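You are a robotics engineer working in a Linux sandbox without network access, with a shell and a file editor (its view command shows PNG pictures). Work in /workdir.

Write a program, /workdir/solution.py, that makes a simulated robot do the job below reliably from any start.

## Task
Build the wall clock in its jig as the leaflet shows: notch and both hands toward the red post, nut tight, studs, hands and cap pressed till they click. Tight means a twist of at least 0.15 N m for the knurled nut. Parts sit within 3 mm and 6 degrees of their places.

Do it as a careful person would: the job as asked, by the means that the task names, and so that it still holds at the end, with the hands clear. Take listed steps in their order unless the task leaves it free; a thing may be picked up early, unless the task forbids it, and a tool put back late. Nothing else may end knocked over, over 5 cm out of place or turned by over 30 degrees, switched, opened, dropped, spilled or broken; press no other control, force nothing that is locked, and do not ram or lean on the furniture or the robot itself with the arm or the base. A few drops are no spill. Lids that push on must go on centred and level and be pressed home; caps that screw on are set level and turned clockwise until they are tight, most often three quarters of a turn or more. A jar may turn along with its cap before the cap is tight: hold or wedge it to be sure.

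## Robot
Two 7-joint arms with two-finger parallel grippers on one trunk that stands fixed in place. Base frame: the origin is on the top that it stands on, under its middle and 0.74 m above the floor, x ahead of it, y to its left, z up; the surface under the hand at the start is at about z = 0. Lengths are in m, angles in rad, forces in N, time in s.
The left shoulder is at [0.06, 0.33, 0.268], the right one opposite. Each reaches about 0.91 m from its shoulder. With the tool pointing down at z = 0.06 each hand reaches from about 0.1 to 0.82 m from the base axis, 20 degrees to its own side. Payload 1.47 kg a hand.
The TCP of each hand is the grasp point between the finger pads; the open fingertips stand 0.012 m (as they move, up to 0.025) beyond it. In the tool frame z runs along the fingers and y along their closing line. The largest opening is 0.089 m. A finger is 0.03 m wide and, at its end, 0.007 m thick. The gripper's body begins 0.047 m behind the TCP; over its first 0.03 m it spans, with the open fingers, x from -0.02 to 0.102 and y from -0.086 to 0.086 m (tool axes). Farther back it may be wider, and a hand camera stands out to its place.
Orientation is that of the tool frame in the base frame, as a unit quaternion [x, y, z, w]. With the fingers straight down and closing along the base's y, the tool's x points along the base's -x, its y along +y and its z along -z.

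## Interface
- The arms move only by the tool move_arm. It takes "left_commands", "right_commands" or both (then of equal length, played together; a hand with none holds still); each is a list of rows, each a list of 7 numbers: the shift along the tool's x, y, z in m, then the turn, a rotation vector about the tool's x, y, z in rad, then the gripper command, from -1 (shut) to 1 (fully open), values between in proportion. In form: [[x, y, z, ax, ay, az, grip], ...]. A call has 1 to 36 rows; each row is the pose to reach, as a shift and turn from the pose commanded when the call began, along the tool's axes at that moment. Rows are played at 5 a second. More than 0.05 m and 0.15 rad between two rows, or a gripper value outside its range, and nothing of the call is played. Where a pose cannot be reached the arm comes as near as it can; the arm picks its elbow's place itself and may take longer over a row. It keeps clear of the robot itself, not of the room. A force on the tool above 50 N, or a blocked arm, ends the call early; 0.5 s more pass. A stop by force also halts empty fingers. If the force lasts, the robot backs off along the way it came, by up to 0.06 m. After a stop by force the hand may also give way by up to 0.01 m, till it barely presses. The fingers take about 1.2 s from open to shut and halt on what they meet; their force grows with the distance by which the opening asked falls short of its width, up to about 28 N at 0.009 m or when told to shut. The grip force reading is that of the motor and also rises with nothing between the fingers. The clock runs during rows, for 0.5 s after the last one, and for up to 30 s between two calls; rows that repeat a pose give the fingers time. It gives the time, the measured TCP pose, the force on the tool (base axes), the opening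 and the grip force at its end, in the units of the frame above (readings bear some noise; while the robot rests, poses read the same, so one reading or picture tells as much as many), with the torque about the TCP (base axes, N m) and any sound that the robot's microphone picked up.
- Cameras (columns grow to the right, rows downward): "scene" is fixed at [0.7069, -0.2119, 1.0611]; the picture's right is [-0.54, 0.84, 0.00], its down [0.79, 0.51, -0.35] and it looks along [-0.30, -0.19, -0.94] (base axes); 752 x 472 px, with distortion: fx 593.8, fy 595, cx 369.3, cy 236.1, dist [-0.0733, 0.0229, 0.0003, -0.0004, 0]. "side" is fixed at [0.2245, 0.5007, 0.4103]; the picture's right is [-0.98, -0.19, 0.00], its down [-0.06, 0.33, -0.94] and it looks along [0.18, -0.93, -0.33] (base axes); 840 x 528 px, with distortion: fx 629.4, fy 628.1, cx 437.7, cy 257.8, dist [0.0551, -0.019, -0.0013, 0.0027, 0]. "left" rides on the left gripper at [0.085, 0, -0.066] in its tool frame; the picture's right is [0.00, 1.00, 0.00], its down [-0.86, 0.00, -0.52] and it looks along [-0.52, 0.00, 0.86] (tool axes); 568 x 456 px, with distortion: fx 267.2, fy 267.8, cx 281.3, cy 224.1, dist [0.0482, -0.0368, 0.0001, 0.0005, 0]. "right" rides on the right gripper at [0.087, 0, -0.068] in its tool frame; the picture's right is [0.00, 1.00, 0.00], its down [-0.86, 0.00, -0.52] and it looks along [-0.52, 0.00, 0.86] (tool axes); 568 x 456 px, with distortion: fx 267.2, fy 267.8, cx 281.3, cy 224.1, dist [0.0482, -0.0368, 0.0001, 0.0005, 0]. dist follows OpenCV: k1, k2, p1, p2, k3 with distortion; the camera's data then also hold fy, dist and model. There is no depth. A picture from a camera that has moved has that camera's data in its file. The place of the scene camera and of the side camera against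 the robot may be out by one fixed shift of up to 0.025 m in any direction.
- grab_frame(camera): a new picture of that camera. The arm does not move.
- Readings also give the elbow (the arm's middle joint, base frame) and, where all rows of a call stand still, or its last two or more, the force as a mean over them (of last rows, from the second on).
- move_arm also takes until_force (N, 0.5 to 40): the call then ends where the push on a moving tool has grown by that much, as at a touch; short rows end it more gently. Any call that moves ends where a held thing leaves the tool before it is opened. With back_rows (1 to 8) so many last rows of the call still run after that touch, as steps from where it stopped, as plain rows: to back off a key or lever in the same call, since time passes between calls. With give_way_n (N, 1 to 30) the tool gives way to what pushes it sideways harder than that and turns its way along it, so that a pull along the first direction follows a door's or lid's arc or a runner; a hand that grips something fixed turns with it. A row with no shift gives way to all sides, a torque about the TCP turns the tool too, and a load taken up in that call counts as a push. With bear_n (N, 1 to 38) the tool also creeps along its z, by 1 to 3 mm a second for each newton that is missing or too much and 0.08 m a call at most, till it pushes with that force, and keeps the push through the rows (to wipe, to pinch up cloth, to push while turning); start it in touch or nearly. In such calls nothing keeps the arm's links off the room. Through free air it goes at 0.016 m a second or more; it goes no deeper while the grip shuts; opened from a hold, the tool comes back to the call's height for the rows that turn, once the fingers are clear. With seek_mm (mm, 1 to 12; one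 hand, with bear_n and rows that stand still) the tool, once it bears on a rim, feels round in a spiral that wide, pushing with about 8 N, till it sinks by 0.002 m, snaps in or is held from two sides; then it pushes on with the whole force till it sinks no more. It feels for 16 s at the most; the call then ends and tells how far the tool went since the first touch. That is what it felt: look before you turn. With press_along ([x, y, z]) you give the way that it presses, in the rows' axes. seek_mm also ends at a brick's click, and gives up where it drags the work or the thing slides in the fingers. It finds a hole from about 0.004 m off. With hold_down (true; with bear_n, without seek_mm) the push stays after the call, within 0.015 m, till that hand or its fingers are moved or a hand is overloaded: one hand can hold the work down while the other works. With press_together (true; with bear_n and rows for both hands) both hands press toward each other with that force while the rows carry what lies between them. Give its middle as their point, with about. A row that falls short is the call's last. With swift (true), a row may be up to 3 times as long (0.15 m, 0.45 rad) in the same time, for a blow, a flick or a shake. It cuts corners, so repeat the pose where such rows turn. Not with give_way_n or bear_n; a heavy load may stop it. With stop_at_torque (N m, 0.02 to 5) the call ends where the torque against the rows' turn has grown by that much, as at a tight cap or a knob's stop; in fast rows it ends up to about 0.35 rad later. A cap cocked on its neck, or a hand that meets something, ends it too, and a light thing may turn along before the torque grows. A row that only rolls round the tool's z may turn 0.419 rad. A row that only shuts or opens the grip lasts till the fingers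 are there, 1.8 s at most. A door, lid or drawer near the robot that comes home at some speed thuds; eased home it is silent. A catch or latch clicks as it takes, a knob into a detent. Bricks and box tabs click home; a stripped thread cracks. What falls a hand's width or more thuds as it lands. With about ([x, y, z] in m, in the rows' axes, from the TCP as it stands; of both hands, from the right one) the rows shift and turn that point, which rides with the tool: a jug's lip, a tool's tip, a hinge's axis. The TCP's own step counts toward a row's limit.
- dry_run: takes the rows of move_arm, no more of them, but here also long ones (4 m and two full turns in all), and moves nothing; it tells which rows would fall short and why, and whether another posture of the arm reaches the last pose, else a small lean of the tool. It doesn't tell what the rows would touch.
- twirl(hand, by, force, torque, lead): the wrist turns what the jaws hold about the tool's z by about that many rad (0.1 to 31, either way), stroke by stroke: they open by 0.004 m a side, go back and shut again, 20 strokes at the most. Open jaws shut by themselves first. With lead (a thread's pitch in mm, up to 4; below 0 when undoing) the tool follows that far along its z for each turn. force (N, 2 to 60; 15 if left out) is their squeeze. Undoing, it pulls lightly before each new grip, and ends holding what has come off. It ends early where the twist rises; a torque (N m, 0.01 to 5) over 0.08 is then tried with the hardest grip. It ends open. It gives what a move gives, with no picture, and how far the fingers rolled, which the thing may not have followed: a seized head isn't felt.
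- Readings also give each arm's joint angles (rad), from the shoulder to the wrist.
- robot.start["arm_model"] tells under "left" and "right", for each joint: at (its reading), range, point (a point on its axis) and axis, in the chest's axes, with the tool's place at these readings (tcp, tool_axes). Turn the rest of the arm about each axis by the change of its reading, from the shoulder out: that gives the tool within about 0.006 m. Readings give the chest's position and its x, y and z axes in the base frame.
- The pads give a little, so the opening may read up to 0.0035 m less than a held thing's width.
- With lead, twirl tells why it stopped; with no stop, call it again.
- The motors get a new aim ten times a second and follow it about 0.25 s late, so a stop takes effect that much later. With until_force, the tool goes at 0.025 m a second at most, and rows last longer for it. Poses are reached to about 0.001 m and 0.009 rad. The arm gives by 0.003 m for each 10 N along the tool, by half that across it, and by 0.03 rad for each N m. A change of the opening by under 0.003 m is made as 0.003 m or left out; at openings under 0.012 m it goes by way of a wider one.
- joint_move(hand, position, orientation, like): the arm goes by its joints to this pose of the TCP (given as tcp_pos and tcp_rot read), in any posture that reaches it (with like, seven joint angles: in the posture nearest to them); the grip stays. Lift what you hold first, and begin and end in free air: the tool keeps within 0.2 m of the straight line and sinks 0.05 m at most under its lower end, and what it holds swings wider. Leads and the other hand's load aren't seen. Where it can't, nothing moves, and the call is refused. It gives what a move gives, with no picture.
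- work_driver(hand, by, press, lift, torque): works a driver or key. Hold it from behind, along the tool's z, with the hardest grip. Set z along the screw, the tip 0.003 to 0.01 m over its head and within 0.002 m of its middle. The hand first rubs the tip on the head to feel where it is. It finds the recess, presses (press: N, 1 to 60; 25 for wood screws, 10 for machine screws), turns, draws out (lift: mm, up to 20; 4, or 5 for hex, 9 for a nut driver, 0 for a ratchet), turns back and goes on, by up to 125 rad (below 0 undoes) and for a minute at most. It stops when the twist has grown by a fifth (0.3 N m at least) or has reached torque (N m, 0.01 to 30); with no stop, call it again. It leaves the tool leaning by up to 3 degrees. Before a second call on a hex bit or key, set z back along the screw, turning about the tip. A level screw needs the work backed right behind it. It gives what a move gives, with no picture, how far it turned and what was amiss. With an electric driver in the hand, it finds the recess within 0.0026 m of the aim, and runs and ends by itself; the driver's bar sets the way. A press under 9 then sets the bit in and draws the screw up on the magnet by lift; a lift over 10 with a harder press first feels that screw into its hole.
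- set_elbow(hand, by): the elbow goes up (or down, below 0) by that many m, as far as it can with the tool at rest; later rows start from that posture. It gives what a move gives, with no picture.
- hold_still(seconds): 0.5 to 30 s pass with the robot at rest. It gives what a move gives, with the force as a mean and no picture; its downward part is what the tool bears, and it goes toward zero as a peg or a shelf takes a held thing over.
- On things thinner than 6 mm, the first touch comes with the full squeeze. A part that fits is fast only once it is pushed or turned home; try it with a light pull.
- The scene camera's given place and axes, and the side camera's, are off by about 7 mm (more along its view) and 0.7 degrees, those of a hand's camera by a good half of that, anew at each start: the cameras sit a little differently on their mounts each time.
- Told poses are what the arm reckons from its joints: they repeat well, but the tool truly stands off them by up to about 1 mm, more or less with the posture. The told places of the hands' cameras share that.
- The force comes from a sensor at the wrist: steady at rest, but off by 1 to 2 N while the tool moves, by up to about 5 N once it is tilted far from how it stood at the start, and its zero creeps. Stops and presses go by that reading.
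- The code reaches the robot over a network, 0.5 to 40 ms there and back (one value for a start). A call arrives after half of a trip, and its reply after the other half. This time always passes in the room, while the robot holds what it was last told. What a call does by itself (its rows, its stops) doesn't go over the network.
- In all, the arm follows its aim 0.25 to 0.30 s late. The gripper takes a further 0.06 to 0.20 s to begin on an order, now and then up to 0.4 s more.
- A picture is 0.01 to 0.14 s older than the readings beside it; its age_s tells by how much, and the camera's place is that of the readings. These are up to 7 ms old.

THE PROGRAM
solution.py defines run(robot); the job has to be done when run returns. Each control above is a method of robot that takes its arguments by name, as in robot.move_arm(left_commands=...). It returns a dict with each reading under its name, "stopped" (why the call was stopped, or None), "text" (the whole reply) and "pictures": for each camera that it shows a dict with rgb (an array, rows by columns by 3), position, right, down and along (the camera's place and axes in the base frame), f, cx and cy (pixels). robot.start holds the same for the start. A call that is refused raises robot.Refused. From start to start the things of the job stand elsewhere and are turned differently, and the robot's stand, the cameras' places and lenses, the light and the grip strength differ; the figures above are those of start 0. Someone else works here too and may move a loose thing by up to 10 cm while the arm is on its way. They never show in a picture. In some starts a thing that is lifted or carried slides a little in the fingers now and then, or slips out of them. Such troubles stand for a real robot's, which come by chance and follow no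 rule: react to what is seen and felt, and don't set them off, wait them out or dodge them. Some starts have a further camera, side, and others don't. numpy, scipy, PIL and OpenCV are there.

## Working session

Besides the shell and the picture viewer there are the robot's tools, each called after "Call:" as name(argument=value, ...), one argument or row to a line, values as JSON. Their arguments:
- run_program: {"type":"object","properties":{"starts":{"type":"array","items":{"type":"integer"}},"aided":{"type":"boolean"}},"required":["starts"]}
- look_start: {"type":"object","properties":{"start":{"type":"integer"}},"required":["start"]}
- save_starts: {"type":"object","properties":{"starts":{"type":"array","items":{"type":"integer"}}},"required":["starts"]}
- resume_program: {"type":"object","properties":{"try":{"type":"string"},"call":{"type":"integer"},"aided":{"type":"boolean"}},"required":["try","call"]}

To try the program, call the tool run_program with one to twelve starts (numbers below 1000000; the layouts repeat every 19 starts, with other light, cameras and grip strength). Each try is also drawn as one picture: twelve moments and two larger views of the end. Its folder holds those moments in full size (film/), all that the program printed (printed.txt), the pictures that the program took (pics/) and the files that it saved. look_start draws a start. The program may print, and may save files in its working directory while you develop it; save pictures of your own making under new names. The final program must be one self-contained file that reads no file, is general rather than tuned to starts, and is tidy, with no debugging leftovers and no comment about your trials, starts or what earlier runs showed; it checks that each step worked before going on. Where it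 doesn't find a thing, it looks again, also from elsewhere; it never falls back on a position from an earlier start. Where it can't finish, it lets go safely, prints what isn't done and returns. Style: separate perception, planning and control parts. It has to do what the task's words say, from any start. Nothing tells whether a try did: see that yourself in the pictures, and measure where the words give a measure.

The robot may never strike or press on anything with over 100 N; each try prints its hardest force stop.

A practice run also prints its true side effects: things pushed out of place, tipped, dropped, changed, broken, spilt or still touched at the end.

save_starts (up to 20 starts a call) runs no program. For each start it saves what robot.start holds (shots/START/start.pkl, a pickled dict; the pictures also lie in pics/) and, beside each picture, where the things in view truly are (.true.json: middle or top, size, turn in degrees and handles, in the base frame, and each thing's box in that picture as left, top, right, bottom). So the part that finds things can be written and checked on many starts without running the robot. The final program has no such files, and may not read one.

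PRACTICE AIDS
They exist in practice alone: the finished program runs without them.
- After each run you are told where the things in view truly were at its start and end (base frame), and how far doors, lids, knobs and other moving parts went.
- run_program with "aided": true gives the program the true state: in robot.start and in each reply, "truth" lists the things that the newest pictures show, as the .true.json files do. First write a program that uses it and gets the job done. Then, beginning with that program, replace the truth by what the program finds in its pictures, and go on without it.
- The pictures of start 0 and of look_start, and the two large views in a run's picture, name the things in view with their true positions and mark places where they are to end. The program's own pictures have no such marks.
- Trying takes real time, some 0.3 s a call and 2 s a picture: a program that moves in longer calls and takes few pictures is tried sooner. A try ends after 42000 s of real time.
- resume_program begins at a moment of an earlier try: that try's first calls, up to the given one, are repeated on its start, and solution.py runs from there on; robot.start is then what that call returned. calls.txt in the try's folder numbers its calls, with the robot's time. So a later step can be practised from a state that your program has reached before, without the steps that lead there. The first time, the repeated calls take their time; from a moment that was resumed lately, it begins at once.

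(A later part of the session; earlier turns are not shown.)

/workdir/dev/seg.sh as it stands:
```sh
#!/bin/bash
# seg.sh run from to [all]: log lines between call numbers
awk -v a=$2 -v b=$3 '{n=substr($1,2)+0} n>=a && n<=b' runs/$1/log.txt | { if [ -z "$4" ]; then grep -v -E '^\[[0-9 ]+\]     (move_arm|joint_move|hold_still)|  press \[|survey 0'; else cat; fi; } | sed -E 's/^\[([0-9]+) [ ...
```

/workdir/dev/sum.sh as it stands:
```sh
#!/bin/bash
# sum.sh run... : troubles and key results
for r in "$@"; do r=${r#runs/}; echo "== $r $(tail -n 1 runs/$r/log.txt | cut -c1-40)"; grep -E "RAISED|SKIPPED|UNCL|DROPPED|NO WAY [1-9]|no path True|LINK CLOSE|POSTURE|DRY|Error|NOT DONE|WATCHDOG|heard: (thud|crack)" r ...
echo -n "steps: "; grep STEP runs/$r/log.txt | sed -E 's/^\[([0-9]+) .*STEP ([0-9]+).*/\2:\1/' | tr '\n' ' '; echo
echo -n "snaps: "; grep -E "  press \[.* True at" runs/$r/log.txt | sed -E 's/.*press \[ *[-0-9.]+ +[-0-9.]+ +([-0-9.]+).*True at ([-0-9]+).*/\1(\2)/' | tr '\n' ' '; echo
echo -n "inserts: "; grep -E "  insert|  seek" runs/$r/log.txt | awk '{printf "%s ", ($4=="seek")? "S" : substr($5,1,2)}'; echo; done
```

Call:
run_program(
  starts=[24,25,26,27,28,29],
  aided=true,
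)

```text
start 24: the program ran to its end; ended at 1207 s after 826 calls; force stops 0; side effects: none; picture: runs/035_start24/film.png
truly, at the start (base frame, m): steel hanger middle [0.338, -0.178, 0.023], turned 42.0 degrees; rubber washer middle [0.461, -0.314, 0.024], turned 132.0 degrees; poured clock face middle [0.716, -0.539, 0.043], turned 171.0 degrees; brass washer middle [0.426, -0.275, 0.023], turned 132.0 degrees; knurled nut middle [0.589, -0.248, 0.005], turned 95.0 degrees; hour stud middle [0.581, -0.336, 0.006], turned 40.0 degrees; hour stud middle [0.423, -0.032, 0.006], turned -125.0 degrees; hour stud middle [0.292, -0.32, 0.006], turned 85.0 degrees; hour stud middle [0.216, -0.295, 0.006], turned 170.0 degrees; short hour hand middle [0.401, -0.333, 0.026], turned 42.0 degrees; long minute hand middle [0.32, -0.243, 0.026], turned 42.0 degrees; white cap middle [0.323, -0.446, 0.006], turned 115.0 degrees; leaflet middle [0.258, -0.564, 0.133], turned 135.0 degrees; clock movement middle [0.534, -0.428, 0.075], turned 135.0 degrees; parts board middle [0.39, -0.243, 0.011], turned 132.0 degrees
truly, at the end (base frame, m): steel hanger middle [0.519, -0.443, 0.062], turned 134.0 degrees; rubber washer middle [0.533, -0.428, 0.064], turned 105.0 degrees; poured clock face middle [0.534, -0.428, 0.068], turned 135.0 degrees; brass washer middle [0.534, -0.427, 0.072], turned 104.0 degrees; knurled nut middle [0.533, -0.428, 0.078], turned 84.0 degrees; hour stud middle [0.477, -0.485, 0.074], turned 103.0 degrees; hour stud middle [0.59, -0.485, 0.074], turned 103.0 degrees; hour stud middle [0.59, -0.372, 0.074], turned 96.0 degrees; hour stud middle [0.477, -0.372, 0.074], turned 103.0 degrees; short hour hand middle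 [0.521, -0.439, 0.089], turned 134.0 degrees; long minute hand middle [0.514, -0.446, 0.096], turned 134.0 degrees; white cap middle [0.533, -0.428, 0.106], turned 129.0 degrees; clock movement middle [0.533, -0.428, 0.075], turned 135.0 degrees; parts board middle [0.39, -0.243, 0.011], turned 132.0 degrees; drying stand middle [0.716, -0.539, 0.02], turned 171.0 degrees; leaflet middle [0.258, -0.564, 0.133], turned 135.0 degrees

start 25: the program ran to its end; ended at 1263 s after 881 calls; force stops 0; side effects: none; picture: runs/035_start25/film.png
truly, at the start (base frame, m): steel hanger middle [0.263, 0.256, 0.023], turned 135.0 degrees; rubber washer middle [0.392, 0.386, 0.024], turned -135.0 degrees; poured clock face middle [0.692, 0.645, 0.043], turned -164.0 degrees; brass washer middle [0.355, 0.349, 0.023], turned -135.0 degrees; knurled nut middle [0.38, 0.611, 0.005], turned -144.0 degrees; hour stud middle [0.5, 0.283, 0.006], turned 110.0 degrees; hour stud middle [0.156, 0.504, 0.006], turned 134.0 degrees; hour stud middle [0.24, 0.451, 0.006], turned -35.0 degrees; hour stud middle [0.352, 0.043, 0.006], turned 66.0 degrees; short hour hand middle [0.414, 0.327, 0.026], turned 135.0 degrees; long minute hand middle [0.33, 0.242, 0.026], turned 135.0 degrees; white cap middle [0.173, 0.462, 0.006], turned 51.0 degrees; parts board middle [0.325, 0.311, 0.011], turned -135.0 degrees
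truly, at the end (base frame, m): steel hanger middle [0.513, 0.447, 0.062], turned -136.0 degrees; rubber washer middle [0.499, 0.463, 0.064], turned -136.0 degrees; poured clock face middle [0.499, 0.463, 0.068], turned -135.0 degrees; brass washer middle [0.498, 0.463, 0.072], turned -136.0 degrees; knurled nut middle [0.498, 0.463, 0.078], turned 177.0 degrees; hour stud middle [0.443, 0.52, 0.074], turned 16.0 degrees; hour stud middle [0.442, 0.407, 0.074], turned -76.0 degrees; hour stud middle [0.556, 0.519, 0.074], turned 13.0 degrees; hour stud middle [0.555, 0.406, 0.074], turned 15.0 degrees; short hour hand middle [0.51, 0.451, 0.089], turned -133.0 degrees; long minute hand middle [0.517, 0.444, 0.096], turned -135.0 degrees; white cap middle [0.498, 0.463, 0.106], turned -69.0 degrees; clock movement middle [0.498, 0.463, 0.075], turned -135.0 degrees; parts board middle [0.325, 0.311, 0.011], turned -135.0 degrees; leaflet middle [0.729, 0.239, 0.133], turned -131.0 degrees; drying stand middle [0.692, 0.645, 0.02], turned -164.0 degrees

start 26: the program ran to its end; ended at 311 s after 219 calls; force stops 0; side effects: none; picture: runs/035_start26/film.png
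truly, at the start (base frame, m): steel hanger middle [0.205, 0.104, 0.023], turned 135.0 degrees; rubber washer middle [0.335, 0.232, 0.024], turned -135.0 degrees; poured clock face middle [0.505, 0.538, 0.043], turned -166.0 degrees; brass washer middle [0.298, 0.196, 0.023], turned -135.0 degrees; knurled nut middle [0.26, -0.014, 0.005], turned -105.0 degrees; hour stud middle [0.131, 0.217, 0.006], turned 160.0 degrees; hour stud middle [0.372, 0.307, 0.016], turned -104.0 degrees; hour stud middle [0.072, 0.043, 0.006], turned -67.0 degrees; hour stud middle [0.069, 0.088, 0.006], turned -66.0 degrees; short hour hand middle [0.357, 0.173, 0.026], turned 135.0 degrees; long minute hand middle [0.271, 0.089, 0.026], turned 135.0 degrees; white cap middle [0.28, 0.349, 0.006], turned -16.0 degrees; leaflet middle [0.613, 0.092, 0.133], turned -141.0 degrees; clock movement middle [0.428, 0.322, 0.075], turned -135.0 degrees; parts board middle [0.268, 0.158, 0.011], turned -135.0 degrees
truly, at the end (base frame, m): steel hanger middle [0.442, 0.307, 0.062], turned -135.0 degrees; rubber washer middle [0.427, 0.323, 0.064], turned -105.0 degrees; poured clock face middle [0.426, 0.322, 0.074], turned -136.0 degrees; brass washer middle [0.298, 0.196, 0.023], turned -135.0 degrees; knurled nut middle [0.26, -0.014, 0.005], turned -105.0 degrees; hour stud middle [0.131, 0.217, 0.006], turned 160.0 degrees; hour stud middle [0.429, 0.126, 0.006], turned -45.0 degrees; hour stud middle [0.072, 0.043, 0.006], turned -67.0 degrees; hour stud middle [0.069, 0.088, 0.006], turned -66.0 degrees; short hour hand middle [0.357, 0.173, 0.026], turned 135.0 degrees; long minute hand middle [0.271, 0.089, 0.026], turned 135.0 degrees; white cap middle [0.28, 0.349, 0.006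], turned -16.0 degrees; clock movement middle [0.427, 0.322, 0.075], turned -135.0 degrees; parts board middle [0.268, 0.158, 0.011], turned -135.0 degrees; leaflet middle [0.613, 0.092, 0.133], turned -141.0 degrees; drying stand middle [0.505, 0.537, 0.02], turned -166.0 degrees
Not done: the clock face: 'NoneType' object is not subscriptable
Not done: the brass washer
Not done: putting the nut on
Not done: tightening the nut
Not done: hour stud 1
Not done: hour stud 2
Not done: hour stud 3
Not done: hour stud 4
Not done: the hour hand
Not done: the minute hand
Not done: the cap

start 27: the program ran to its end; ended at 1210 s after 827 calls; force stops 0; side effects: none; picture: runs/035_start27/film.png
truly, at the start (base frame, m): steel hanger middle [0.247, -0.15, 0.023], turned 44.0 degrees; rubber washer middle [0.374, -0.282, 0.024], turned 134.0 degrees; poured clock face middle [0.705, -0.591, 0.043], turned 164.0 degrees; brass washer middle [0.338, -0.245, 0.023], turned 134.0 degrees; knurled nut middle [0.386, -0.487, 0.005], turned -50.0 degrees; hour stud middle [0.33, -0.008, 0.006], turned -160.0 degrees; hour stud middle [0.55, -0.127, 0.006], turned 176.0 degrees; hour stud middle [0.464, -0.273, 0.006], turned -153.0 degrees; hour stud middle [0.315, -0.444, 0.006], turned 32.0 degrees; short hour hand middle [0.315, -0.302, 0.026], turned 44.0 degrees; long minute hand middle [0.232, -0.216, 0.026], turned 44.0 degrees; white cap middle [0.292, -0.198, 0.02], turned -23.0 degrees; clock movement middle [0.499, -0.392, 0.075], turned 135.0 degrees; leaflet middle [0.232, -0.573, 0.133], turned 132.0 degrees; parts board middle [0.301, -0.213, 0.011], turned 134.0 degrees; drying stand middle [0.705, -0.591, 0.02], turned 164.0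 degrees
truly, at the end (base frame, m): steel hanger middle [0.483, -0.407, 0.062], turned 134.0 degrees; rubber washer middle [0.498, -0.392, 0.064], turned 100.0 degrees; poured clock face middle [0.498, -0.393, 0.068], turned 135.0 degrees; brass washer middle [0.498, -0.393, 0.072], turned 104.0 degrees; knurled nut middle [0.498, -0.392, 0.078], turned -53.0 degrees; hour stud middle [0.555, -0.337, 0.074], turned -63.0 degrees; hour stud middle [0.441, -0.449, 0.074], turned 101.0 degrees; hour stud middle [0.554, -0.45, 0.074], turned -19.0 degrees; hour stud middle [0.442, -0.336, 0.074], turned 68.0 degrees; short hour hand middle [0.486, -0.403, 0.089], turned 132.0 degrees; long minute hand middle [0.479, -0.411, 0.096], turned 135.0 degrees; white cap middle [0.498, -0.392, 0.106], turned -67.0 degrees; clock movement middle [0.498, -0.392, 0.075], turned 135.0 degrees; leaflet middle [0.232, -0.573, 0.133], turned 132.0 degrees; parts board middle [0.301, -0.213, 0.011], turned 134.0 degrees; drying stand middle [0.705, -0.591, 0.02], turned 164.0 degrees

start 28: the program ran to its end; ended at 1360 s after 951 calls; force stops 0; side effects: none; picture: runs/035_start28/film.png
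truly, at the start (base frame, m): steel hanger middle [0.252, 0.154, 0.023], turned 135.0 degrees; rubber washer middle [0.382, 0.283, 0.024], turned -135.0 degrees; poured clock face middle [0.648, 0.531, 0.043], turned -147.0 degrees; brass washer middle [0.345, 0.246, 0.023], turned -135.0 degrees; knurled nut middle [0.4, 0.068, 0.005], turned -65.0 degrees; hour stud middle [0.199, 0.371, 0.006], turned -149.0 degrees; hour stud middle [0.39, 0.459, 0.006], turned -170.0 degrees; hour stud middle [0.173, 0.094, 0.006], turned -155.0 degrees; hour stud middle [0.591, 0.254, 0.006], turned 99.0 degrees; short hour hand middle [0.403, 0.224, 0.026], turned 135.0 degrees; long minute hand middle [0.318, 0.139, 0.026], turned 135.0 degrees; white cap middle [0.468, 0.109, 0.006], turned -77.0 degrees; clock movement middle [0.498, 0.393, 0.075], turned -135.0 degrees; leaflet middle [0.64, 0.091, 0.133], turned -135.0 degrees; parts board middle [0.315, 0.209, 0.011], turned -135.0 degrees; drying stand middle [0.648, 0.531, 0.02], turned -147.0 degrees
truly, at the end (base frame, m): steel hanger middle [0.512, 0.379, 0.062], turned -134.0 degrees; rubber washer middle [0.498, 0.393, 0.064], turned -135.0 degrees; poured clock face middle [0.498, 0.393, 0.068], turned -135.0 degrees; brass washer middle [0.498, 0.393, 0.072], turned -106.0 degrees; knurled nut middle [0.498, 0.393, 0.078], turned -40.0 degrees; hour stud middle [0.442, 0.45, 0.074], turned 98.0 degrees; hour stud middle [0.555, 0.336, 0.074], turned -153.0 degrees; hour stud middle [0.442, 0.337, 0.074], turned 174.0 degrees; hour stud middle [0.555, 0.449, 0.074], turned 156.0 degrees; short hour hand middle [0.509, 0.381, 0.089], turned -134.0 degrees; long minute hand middle [0.516, 0.374, 0.096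], turned -135.0 degrees; white cap middle [0.498, 0.393, 0.106], turned -33.0 degrees; clock movement middle [0.498, 0.393, 0.075], turned -135.0 degrees; drying stand middle [0.648, 0.531, 0.02], turned -147.0 degrees; parts board middle [0.315, 0.209, 0.011], turned -135.0 degrees; leaflet middle [0.64, 0.091, 0.133], turned -135.0 degrees

start 29: the program ran to its end; ended at 1601 s after 1122 calls; force stops 0; side effects: none; picture: runs/035_start29/film.png
truly, at the start (base frame, m): steel hanger middle [0.297, -0.101, 0.023], turned 19.0 degrees; rubber washer middle [0.357, -0.274, 0.024], turned 109.0 degrees; poured clock face middle [0.697, -0.592, 0.043], turned 160.0 degrees; brass washer middle [0.34, -0.225, 0.023], turned 109.0 degrees; knurled nut middle [0.576, -0.333, 0.005], turned -109.0 degrees; hour stud middle [0.52, -0.472, 0.016], turned 61.0 degrees; hour stud middle [0.536, -0.408, 0.016], turned 153.0 degrees; hour stud middle [0.231, -0.309, 0.006], turned -144.0 degrees; hour stud middle [0.521, -0.257, 0.006], turned -173.0 degrees; short hour hand middle [0.295, -0.268, 0.026], turned 19.0 degrees; long minute hand middle [0.255, -0.154, 0.026], turned 19.0 degrees; white cap middle [0.568, -0.472, 0.006], turned 41.0 degrees; clock movement middle [0.463, -0.428, 0.075], turned 135.0 degrees; leaflet middle [0.278, -0.676, 0.133], turned 148.0 degrees; parts board middle [0.32, -0.181, 0.011], turned 109.0 degrees
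truly, at the end (base frame, m): steel hanger middle [0.448, -0.443, 0.062], turned 134.0 degrees; rubber washer middle [0.463, -0.427, 0.064], turned 75.0 degrees; poured clock face middle [0.463, -0.427, 0.068], turned 135.0 degrees; brass washer middle [0.463, -0.428, 0.072], turned 75.0 degrees; knurled nut middle [0.463, -0.427, 0.078], turned -148.0 degrees; hour stud middle [0.406, -0.371, 0.074], turned 92.0 degrees; hour stud middle [0.406, -0.484, 0.074], turned 74.0 degrees; hour stud middle [0.519, -0.37, 0.074], turned 108.0 degrees; hour stud middle [0.519, -0.483, 0.074], turned 92.0 degrees; short hour hand middle [0.452, -0.439, 0.089], turned 135.0 degrees; long minute hand middle [0.445, -0.446, 0.096], turned 136.0 degrees; white cap middle [0.513, -0.459, 0.078], turned 169.0 degrees; leaflet middle [0.278, -0.676, 0.133], turned 148.0 degrees; clock movement middle [0.463, -0.427, 0.075], turned 135.0 degrees; parts board middle [0.32, -0.181, 0.011], turned 109.0 degrees
SKIPPED the cap the cap slipped out of the fingers
```

```bash
cd /workdir; bash dev/sum.sh 035_start24 035_start25 035_start26 035_start27 035_start28 035_start29
```

```text
== 035_start24 [825 1207 1899] END
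steps: 0:0 1:49 2:114 3:120 4:152 5:185 6:216 7:247 8:276 9:303 10:386 11:473 12:591 13:655 14:722 15:762 
snaps: 28.8(8) 28.7(-8) 34.8(8) 26.2(-6) 27.(0) 14.1(6) 25.9(0) 
inserts: ha ru cl br nu st st st st st st st ho S mi S ca S 
== 035_start25 [880 1263 2021] END
280 POSTURE differs 0.273 [-0.058 -0.044 0.253 2.335 -0.028 0.88 -0.766]
steps: 0:0 1:58 2:78 3:84 4:124 5:157 6:189 7:221 8:252 9:279 10:368 11:476 12:578 13:650 14:755 15:791 
snaps: 35.5(5) 28.5(10) 39.7(-10) 42.3(-4) 25.2(0) 10.3(10) 17.3(-0) 
inserts: ha ru cl br nu st st st st st st st st st st st st ho mi ca S 
== 035_start26 [218 304 406] END
166 POSTURE differs 0.273 [-0.202 0.005 -0.269 2.185 0.033 0.897 -0.494]
218 RAISED the face does not lie on its seat
TypeError: 'NoneType' object is not subscriptable
TypeError: 'NoneType' object is not subscriptable
TypeError: 'NoneType' object is not subscriptable
218 NOT DONE the clock face: 'NoneType' object is not subscriptable
218 NOT DONE the brass washer
218 NOT DONE putting the nut on
218 NOT DONE tightening the nut
218 NOT DONE hour stud 1
218 NOT DONE hour stud 2
218 NOT DONE hour stud 3
218 NOT DONE hour stud 4
218 NOT DONE the hour hand
218 NOT DONE the minute hand
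218 NOT DONE the cap
steps: 0:0 1:56 2:94 3:100 4:131 5:165 
snaps: 
inserts: ha ru cl cl cl 
== 035_start27 [826 1210 1947] END
111 LINK CLOSE 3.34 solid 5 ball 2 [ 1.185 -0.513 -0.515 2.946 -0.386 0.691 1.84 ]
112 LINK CLOSE -12.16 solid 5 ball 2 [ 1.176 -0.572 -0.492 2.929 -0.375 0.768 1.838]
steps: 0:0 1:55 2:90 3:96 4:131 5:165 6:198 7:229 8:261 9:288 10:387 11:467 12:554 13:614 14:691 15:764 
snaps: 38.4(9) 29.7(9) 21.8(-12) 28.7(10) 24.(-3) 24.9(-2) 12.5(6) 
inserts: ha ru S cl br nu S st st st st st st st ho mi S ca S 
== 035_start28 [950 1360 2143] END
77 RAISED the fingers missed the stud
306 POSTURE differs 0.334 [ 0.188 0.005 -0.33 2.267 0.007 0.862 -0.934]
345 NO WAY 18 0
456 RAISED the stud did not go on
steps: 0:0 1:50 2:153 3:159 4:189 5:221 6:252 7:284 8:315 9:342 10:548 11:666 12:751 13:813 14:853 15:893 
snaps: 30.8(6) 37.(5) 34.4(9) 39.9(5) 16.(0) 12.8(-1) 18.2(-0) 
inserts: ha ru cl br nu st st st st st st st st st st st st st st st st ho mi ca 
== 035_start29 [1121 1601 2184] END
847 POSTURE differs 0.271 [-0.326 0.166 -0.03 2.091 0.024 0.876 2.077]
847 RAISED the cap slipped out of the fingers
848 DROPPED cap at [ 8.09 91.85 119.56]
850 move_arm p [ 522.4 -502.8 153.7] F [ 0.1 0.3 -0.1] w 30.0 heard: thud
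944 RAISED the fingers missed the cap
999 RAISED the cap slipped out of the fingers
1000 DROPPED cap at [ 0.93 -1.28 127.27]
1120 SKIPPED the cap
steps: 0:0 1:53 2:148 3:155 4:189 5:221 6:256 7:288 8:323 9:350 10:434 11:522 12:607 13:733 14:784 15:825 
snaps: 34.5(9) 24.3(-4) 33.(9) 27.4(-8) 21.3(1) 21.5(-2) 
inserts: ha ru cl br S nu st st st st st st st ho S mi S 
```

```bash
cd /workdir && W=220 bash dev/seg.sh 035_start26 183 219 all | cut -c1-220; ls runs/035_start26 | tail -20
```

```text
183 hold_still {'seconds': 0.5} p [343.8 391.4 118.8] F [ 1.1 -2.7 4.1] w 6.1 
184 held face [ 0.45 -0.78 0. ] -0.578 0.910 at [ 2. -1.08 121.66]
184 TRUTH poured clock face tool [1. 1.7 1.3] jig [ 1.4 -0.8 -1.7] yaw 0 tilt 1 0 [0.112, 0.122]
185 move_arm p [343.5 391.2 111.7] F [ 0.9 -2.7 4. ] w 6.1 
186 move_arm p [343.3 391.7 112. ] F [ 0.9 -2.8 4. ] w 6.1 
187 move_arm p [343.3 392.3 111.7] F [ 1.1 -3. 4.2] w 6.1 
188 move_arm p [343.3 392.3 111.7] F [ 1.1 -2.9 3.9] w 6.1 
189 move_arm p [344.2 392. 111.9] F [ 1. -2.6 3.9] w 6.1 
190 move_arm p [342.8 392.1 112. ] F [ 1.1 -2.7 3.9] w 6.1 
191 move_arm p [343.7 391.5 112.2] F [ 1. -2.8 3.9] w 6.1 
192 move_arm {'until_force': 1.5} p [343.4 392.3 83.3] OFF [ -0.09 -16.36 -0.61] 0.002 F [ 1.2 -2.7 4.1] w 6.1 stopped in row 24 (left hand): touch
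192 insert clock face offset [ 0.38 -0.15] -0.05 stop 80.16 True
193 TRUTH poured clock face tool [0.6 1.2 1.6] jig [ 1.6 -0.5 -1.2] yaw 0 tilt 1 0 [0.078, 0.087]
194 move_arm p [344. 391.7 111.8] F [ 1.1 -2.9 3.8] w 6.1 
195 move_arm p [343.5 390.6 112.3] F [ 1.1 -3. 3.9] w 6.1 
196 move_arm p [342.6 391.3 112.4] F [ 1.1 -2.8 4. ] w 6.1 
197 move_arm p [342.9 392.4 112.3] F [ 0.9 -2.8 3.7] w 6.1 
198 move_arm p [343. 390.6 112.2] F [ 1. -2.8 3.6] w 6.1 
199 move_arm p [343.2 391.5 112.1] F [ 1. -3. 3.9] w 6.1 
200 move_arm {'until_force': 1.5} p [342.7 391.1 82.7] OFF [ 0.52 -15.94 -0.22] 0.002 F [ 1.1 -2.7 3.7] w 6.1 stopped in row 24 (left hand): touch
200 insert clock face offset [-0.05 0.46] 0.46 stop 79.84 True
201 TRUTH poured clock face tool [0.2 0.8 1.3] jig [ 1.3 -0.1 -0.8] yaw -1 tilt 1 0 [0.077, 0.086]
202 move_arm p [342.9 391. 111.3] F [ 1.2 -2.8 3.7] w 6.1 
203 move_arm p [343.7 392.3 112.3] F [ 0.9 -2.9 3.9] w 6.1 
204 move_arm p [345. 392.6 112.1] F [ 1. -2.7 3.8] w 6.1 
205 move_arm p [344.1 392.2 111.4] F [ 1.1 -2.7 3.6] w 6.1 
206 move_arm {'until_force': 1.5} p [343.8 392.1 81.3] OFF [ 0.62 -13.43 -0.02] 0.002 F [ 1. -2.7 4.7] w 6.1 stopped in row 26 (left hand): touch
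207 move_arm {'until_force': 1.5} p [343.9 392.5 79.4] OFF [ 0.25 -12.54 -0.2 ] 0.007 F [ 1. -2.5 5.1] w 6.1 stopped in row 5 (left hand): touch
208 move_arm {'until_force': 1.5} p [343.8 392.4 78.3] OFF [ 0.39 -12.06 -0.21] 0.010 F [ 0.9 -2.7 5.3] w 6.1 stopped in row 4 (left hand): touch
208 insert clock face offset [ 0.25 -0.35] -0.56 stop 76.28 True
209 move_arm p [343.7 392.5 77.1] F [ 0.9 -2.7 4.6] w 13.9 
210 move_arm p [323.7 409. 77.6] F [ 0.7 -2.8 5.3] w 13.9 
211 move_arm p [324.2 408.9 147.7] F [ 1.1 -2.8 5.2] w 13.9 
212 joint_move p [299.3 340.8 115.5] F [-0.4 -3.3 2.1] w 13.9 
213 joint_move p [426.7 289.2 211.5] F [ 0. -0.1 0.1] w 13.9 
214 hold_still {'seconds': 0.5} p [426.6 289.3 211.4] F [ 0.1 -0.2 0. ] w 13.9 
216 joint_move p [399.7 303.9 210.8] F [ 0.3 -0.2 0. ] w 13.9 
217 hold_still {'seconds': 0.5} p [399.7 303.8 210.9] F [ 0.2 -0.2 0. ] w 13.9 
218 dial [ 0.96 -1.37 74.92] [ 0.079 -1.287 -0.326] 0.401
218 TRUTH poured clock face tool [ 0.2 -1. -2.1] jig [-0.9 0.2 2.1] yaw -1 tilt 5 1 [0.062, 0.086]
218 RAISED the face does not lie on its seat
218 TROUBLE the clock face the face does not lie on its seat 
218 TROUBLE the clock face 'NoneType' object is not subscriptable Traceback (most recent call last):
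218 TROUBLE the clock face 'NoneType' object is not subscriptable Traceback (most recent call last):
218 TROUBLE the clock face 'NoneType' object is not subscriptable Traceback (most recent call last):
218 NOT DONE the clock face: 'NoneType' object is not subscriptable
218 NOT DONE the brass washer
218 NOT DONE putting the nut on
218 NOT DONE tightening the nut
218 NOT DONE hour stud 1
218 NOT DONE hour stud 2
218 NOT DONE hour stud 3
218 NOT DONE hour stud 4
218 NOT DONE the hour hand
218 NOT DONE the minute hand
218 NOT DONE the cap
218 END
0171_face.pkl
0172_scene.pkl
0184_heldface.pkl
0193_stopped.pkl
0201_stopped.pkl
0215_dial.pkl
0218_dial.pkl
0219_end.pkl
calls.txt
film
film.png
log.txt
pics
printed.txt
solution.py
state_01.pk
state_02.pk
state_03.pk
state_04.pk
state_05.pk
```

```bash
cd /workdir && W=200 bash dev/seg.sh 035_start29 825 1122 | cut -c1-200 | head -120
```

```text
825 seated minute hand [-1.13 -0.5 0.46] [-0. 0.220 0.654] 0.698
825 TRUTH long minute hand tool [-1.9 -2. 1. ] jig [-2.9 0. -0.5] yaw 1 tilt 0 0 [0.093, 0.1]
825 STEP 15 the cap
831 inspect cap 2 [ 0.44 -0.22 -0.23] [ 0. -0. 1.] 0.058
831 TRUTH white cap tool [ 0.3 1. -0.5] jig [ 0.2 -1. 0.5] yaw 130 tilt 0 0 [0.0, 0.011]
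839 relocate [-0.01 0.22 -0.05] [-0. -0. -0.] 0.109
839 TRUTH white cap tool [ 0.5 0.8 -0.6] jig [ 0.3 -0.9 0.6] yaw 130 tilt 0 0 [0.0, 0.011]
841 take: touched True short -1.78
844 held [ 0.03 0.46 26.25] 12.8
847 POSTURE differs 0.271 [-0.326 0.166 -0.03 2.091 0.024 0.876 2.077]
847 RAISED the cap slipped out of the fingers
847 TROUBLE the cap the cap slipped out of the fingers 
848 DROPPED cap at [ 8.09 91.85 119.56]
850 NO WAY 0 0
853 NO WAY 0 0
856 TRUTH white cap tool [307.1 69.4 19.3] jig [ 3.9 292.1 -119.1] yaw -81 tilt 88 0 [-0.003, 0.015]
867 missing ['cap']
881 missing ['cap']
923 found cap [ 728.77 -709.74 5.54] [0. 0. 1.] 0.124
923 missing []
929 inspect cap 2 [-0.2 1.14 -0.01] [-0. 0. 1.] 0.180
929 TRUTH white cap tool [-1.3 0.9 -0.6] jig [ 0.7 -1.5 0.5] yaw -81 tilt 88 0 [-0.003, 0.015]
937 relocate [-0.47 -0.1 0.28] [ 0. 0. -0.] 0.245
937 TRUTH white cap tool [-1.2 0.3 -0.6] jig [ 0.3 -1.3 0.2] yaw -81 tilt 88 0 [-0.003, 0.015]
939 take: touched True short -0.91
944 RAISED the fingers missed the cap
944 TROUBLE the cap the fingers missed the cap 
951 inspect cap 2 [ 0.11 -0.79 1.65] [0. 0. 1.] 0.180
951 TRUTH white cap tool [ 1. -1.6 0.9] jig [ 0.9 -1.5 -1.2] yaw -80 tilt 88 0 [-0.003, 0.015]
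960 relocate [-0.86 0.23 -0.76] [ 0. -0. -0.] 0.180
960 TRUTH white cap tool [-0.9 -0.2 0.2] jig [ 0.5 -0.7 -0.4] yaw -80 tilt 88 0 [-0.003, 0.015]
964 take: touched True short -1.14
967 held [-8.12 -0.17 27.4 ] 11.2
981 inspect cap 2 [-0.97 -1.01 0.35] [ 0. -0. 1.] 0.174
981 TRUTH white cap tool [0.7 1.2 0.8] jig [ 0.3 -1.3 -0.9] yaw -90 tilt 88 0 [-0.003, 0.015]
989 relocate [-1.36 0.91 0.3 ] [ 0. -0. -0.] 0.232
989 TRUTH white cap tool [-0.1 -0.2 1.2] jig [-0. 0.3 -1.2] yaw -90 tilt 88 0 [-0.003, 0.015]
992 take: touched True short -1.78
995 held [ 0.43 0.01 24.62] 14.4
999 RAISED the cap slipped out of the fingers
999 TROUBLE the cap the cap slipped out of the fingers 
1000 DROPPED cap at [ 0.93 -1.28 127.27]
1002 NO WAY 0 0
1002 NO WAY 0 0
1002 NO WAY 0 0
1002 TRUTH white cap tool [ 40.9 -340.2 126.1] jig [ 40.8 339.9 -126.8] yaw -90 tilt 88 0 [-0.003, 0.015]
1016 missing ['cap']
1036 missing ['cap']
1076 missing ['cap']
1120 found cap [ 461.03 -494.13 15.61] [0. 0. 1.] 0.163
1120 missing []
1120 SKIPPED the cap
1121 END
```

```bash
cd /workdir && cat dev/pk.py | head -30; python3 dev/pk.py out 3 0.9 runs/035_start26/0193_stopped.pkl runs/035_start26/0215_dial.pkl runs/035_start26/0218_dial.pkl runs/035_start26/0219_end.pkl; W=200 bash dev/seg.sh 035_start29 844 851 all | cut -c1-250;  W=200 bash dev/seg.sh 035_start29 995 1002 all | cut -c1-250
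```

```text
import sys, pickle, cv2, numpy as np
# pk.py out cols scale [crop=x0,y0,x1,y1] files.pkl
a=sys.argv[1:]; out,cols,sc=a[0],int(a[1]),float(a[2]); a=a[3:]; crop=None
if a[0].startswith('crop='): crop=[int(x) for x in a[0][5:].split(',')]; a=a[1:]
ims=[]
for f in a:
    im=pickle.load(open(f,'rb'))['pic']['rgb'][:,:,::-1].copy() if f.endswith('pkl') else cv2.imread(f)
    if crop: im=im[crop[1]:crop[3],crop[0]:crop[2]]
    im=(255*(im/255.)**0.75).astype(np.uint8)
    im=cv2.resize(im,None,fx=sc,fy=sc,interpolation=cv2.INTER_CUBIC if sc>1 else cv2.INTER_AREA)
    cv2.putText(im,f.split('/')[-1][:-4],(2,12),0,0.45,(0,255,0),1); ims.append(im)
h=max(i.shape[0] for i in ims); w=max(i.shape[1] for i in ims)
ims=[cv2.copyMakeBorder(i,0,h-i.shape[0],0,w-i.shape[1],cv2.BORDER_CONSTANT) for i in ims]
while len(ims)%cols: ims.append(np.zeros_like(ims[0]))
cv2.imwrite('/workdir/view/'+out+'.png',np.vstack([np.hstack(ims[i:i+cols]) for i in range(0,len(ims),cols)]))
844 hold_still {'seconds': 0.5} p [ 578.1 -654.8 26.2] F [ 0. 0.7 -0.3] w 12.8 
844 held [ 0.03 0.46 26.25] 12.8
845 move_arm p [ 578. -653.9 62.2] F [ 0.1 0.4 -0.1] w 12.8 
846 move_arm p [ 578.1 -654.9 85.6] F [-0.1 0.4 -0.4] w 12.8 
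847 joint_move p [ 522.8 -499. 145.8] OFF [ 7.66 -92.52 7.45] 0.094 F [1.4 2.2 1.5] w 0.0 stopped (right hand): the held thing left the tool
847 POSTURE differs 0.271 [-0.326 0.166 -0.03 2.091 0.024 0.876 2.077]
847 RAISED the cap slipped out of the fingers
847 TROUBLE the cap the cap slipped out of the fingers 
848 move_arm p [ 522.4 -502.8 154. ] OFF [ 2.76 -2.66 1.31] 0.011 F [ 0. 0.3 -0.3] w 0.0 
848 DROPPED cap at [ 8.09 91.85 119.56]
849 hold_still {'seconds': 2} p [ 522.4 -502.8 153.7] F [ 0.2 0.4 -0.2] w 0.0 
850 move_arm p [ 522.4 -502.8 153.7] F [ 0.1 0.3 -0.1] w 30.0 heard: thud
850 NO WAY 0 0
851 joint_move p [ 522.9 -575.8 232.3] F [-0.1 0.7 0. ] w 30.0 
995 hold_still {'seconds': 0.5} p [ 674.1 -696.6 26.3] F [ 0.1 0.6 -0.4] w 14.4 
995 held [ 0.43 0.01 24.62] 14.4
996 move_arm p [ 673.6 -696.3 62.2] F [ 0.1 1.1 -0.6] w 14.4 
997 move_arm p [ 673.6 -697.4 85.3] F [ 0.2 0.6 -0.2] w 14.4 
998 joint_move p [ 620. -566.6 156.4] F [-0.1 0.7 -0.1] w 11.2 
999 joint_move p [ 462.7 -427.6 151.9] F [ 0.2 0.6 -0.3] w 11.2 
999 RAISED the cap slipped out of the fingers
999 TROUBLE the cap the cap slipped out of the fingers 
1000 move_arm p [ 463.2 -427.6 155.1] F [ 0.2 0.7 -0.3] w 11.2 
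1000 DROPPED cap at [ 0.93 -1.28 127.27]
1001 hold_still {'seconds': 2} p [ 463.1 -427.6 154.9] F [ 0.1 0.6 -0.3] w 11.2 
1002 move_arm p [ 463.1 -427.6 154.9] F [ 0.2 0.7 -0.1] w 30.4 
1002 NO WAY 0 0
1002 NO WAY 0 0
1002 NO WAY 0 0
1002 TRUTH white cap tool [ 40.9 -340.2 126.1] jig [ 40.8 339.9 -126.8] yaw -90 tilt 88 0 [-0.003, 0.015]
```

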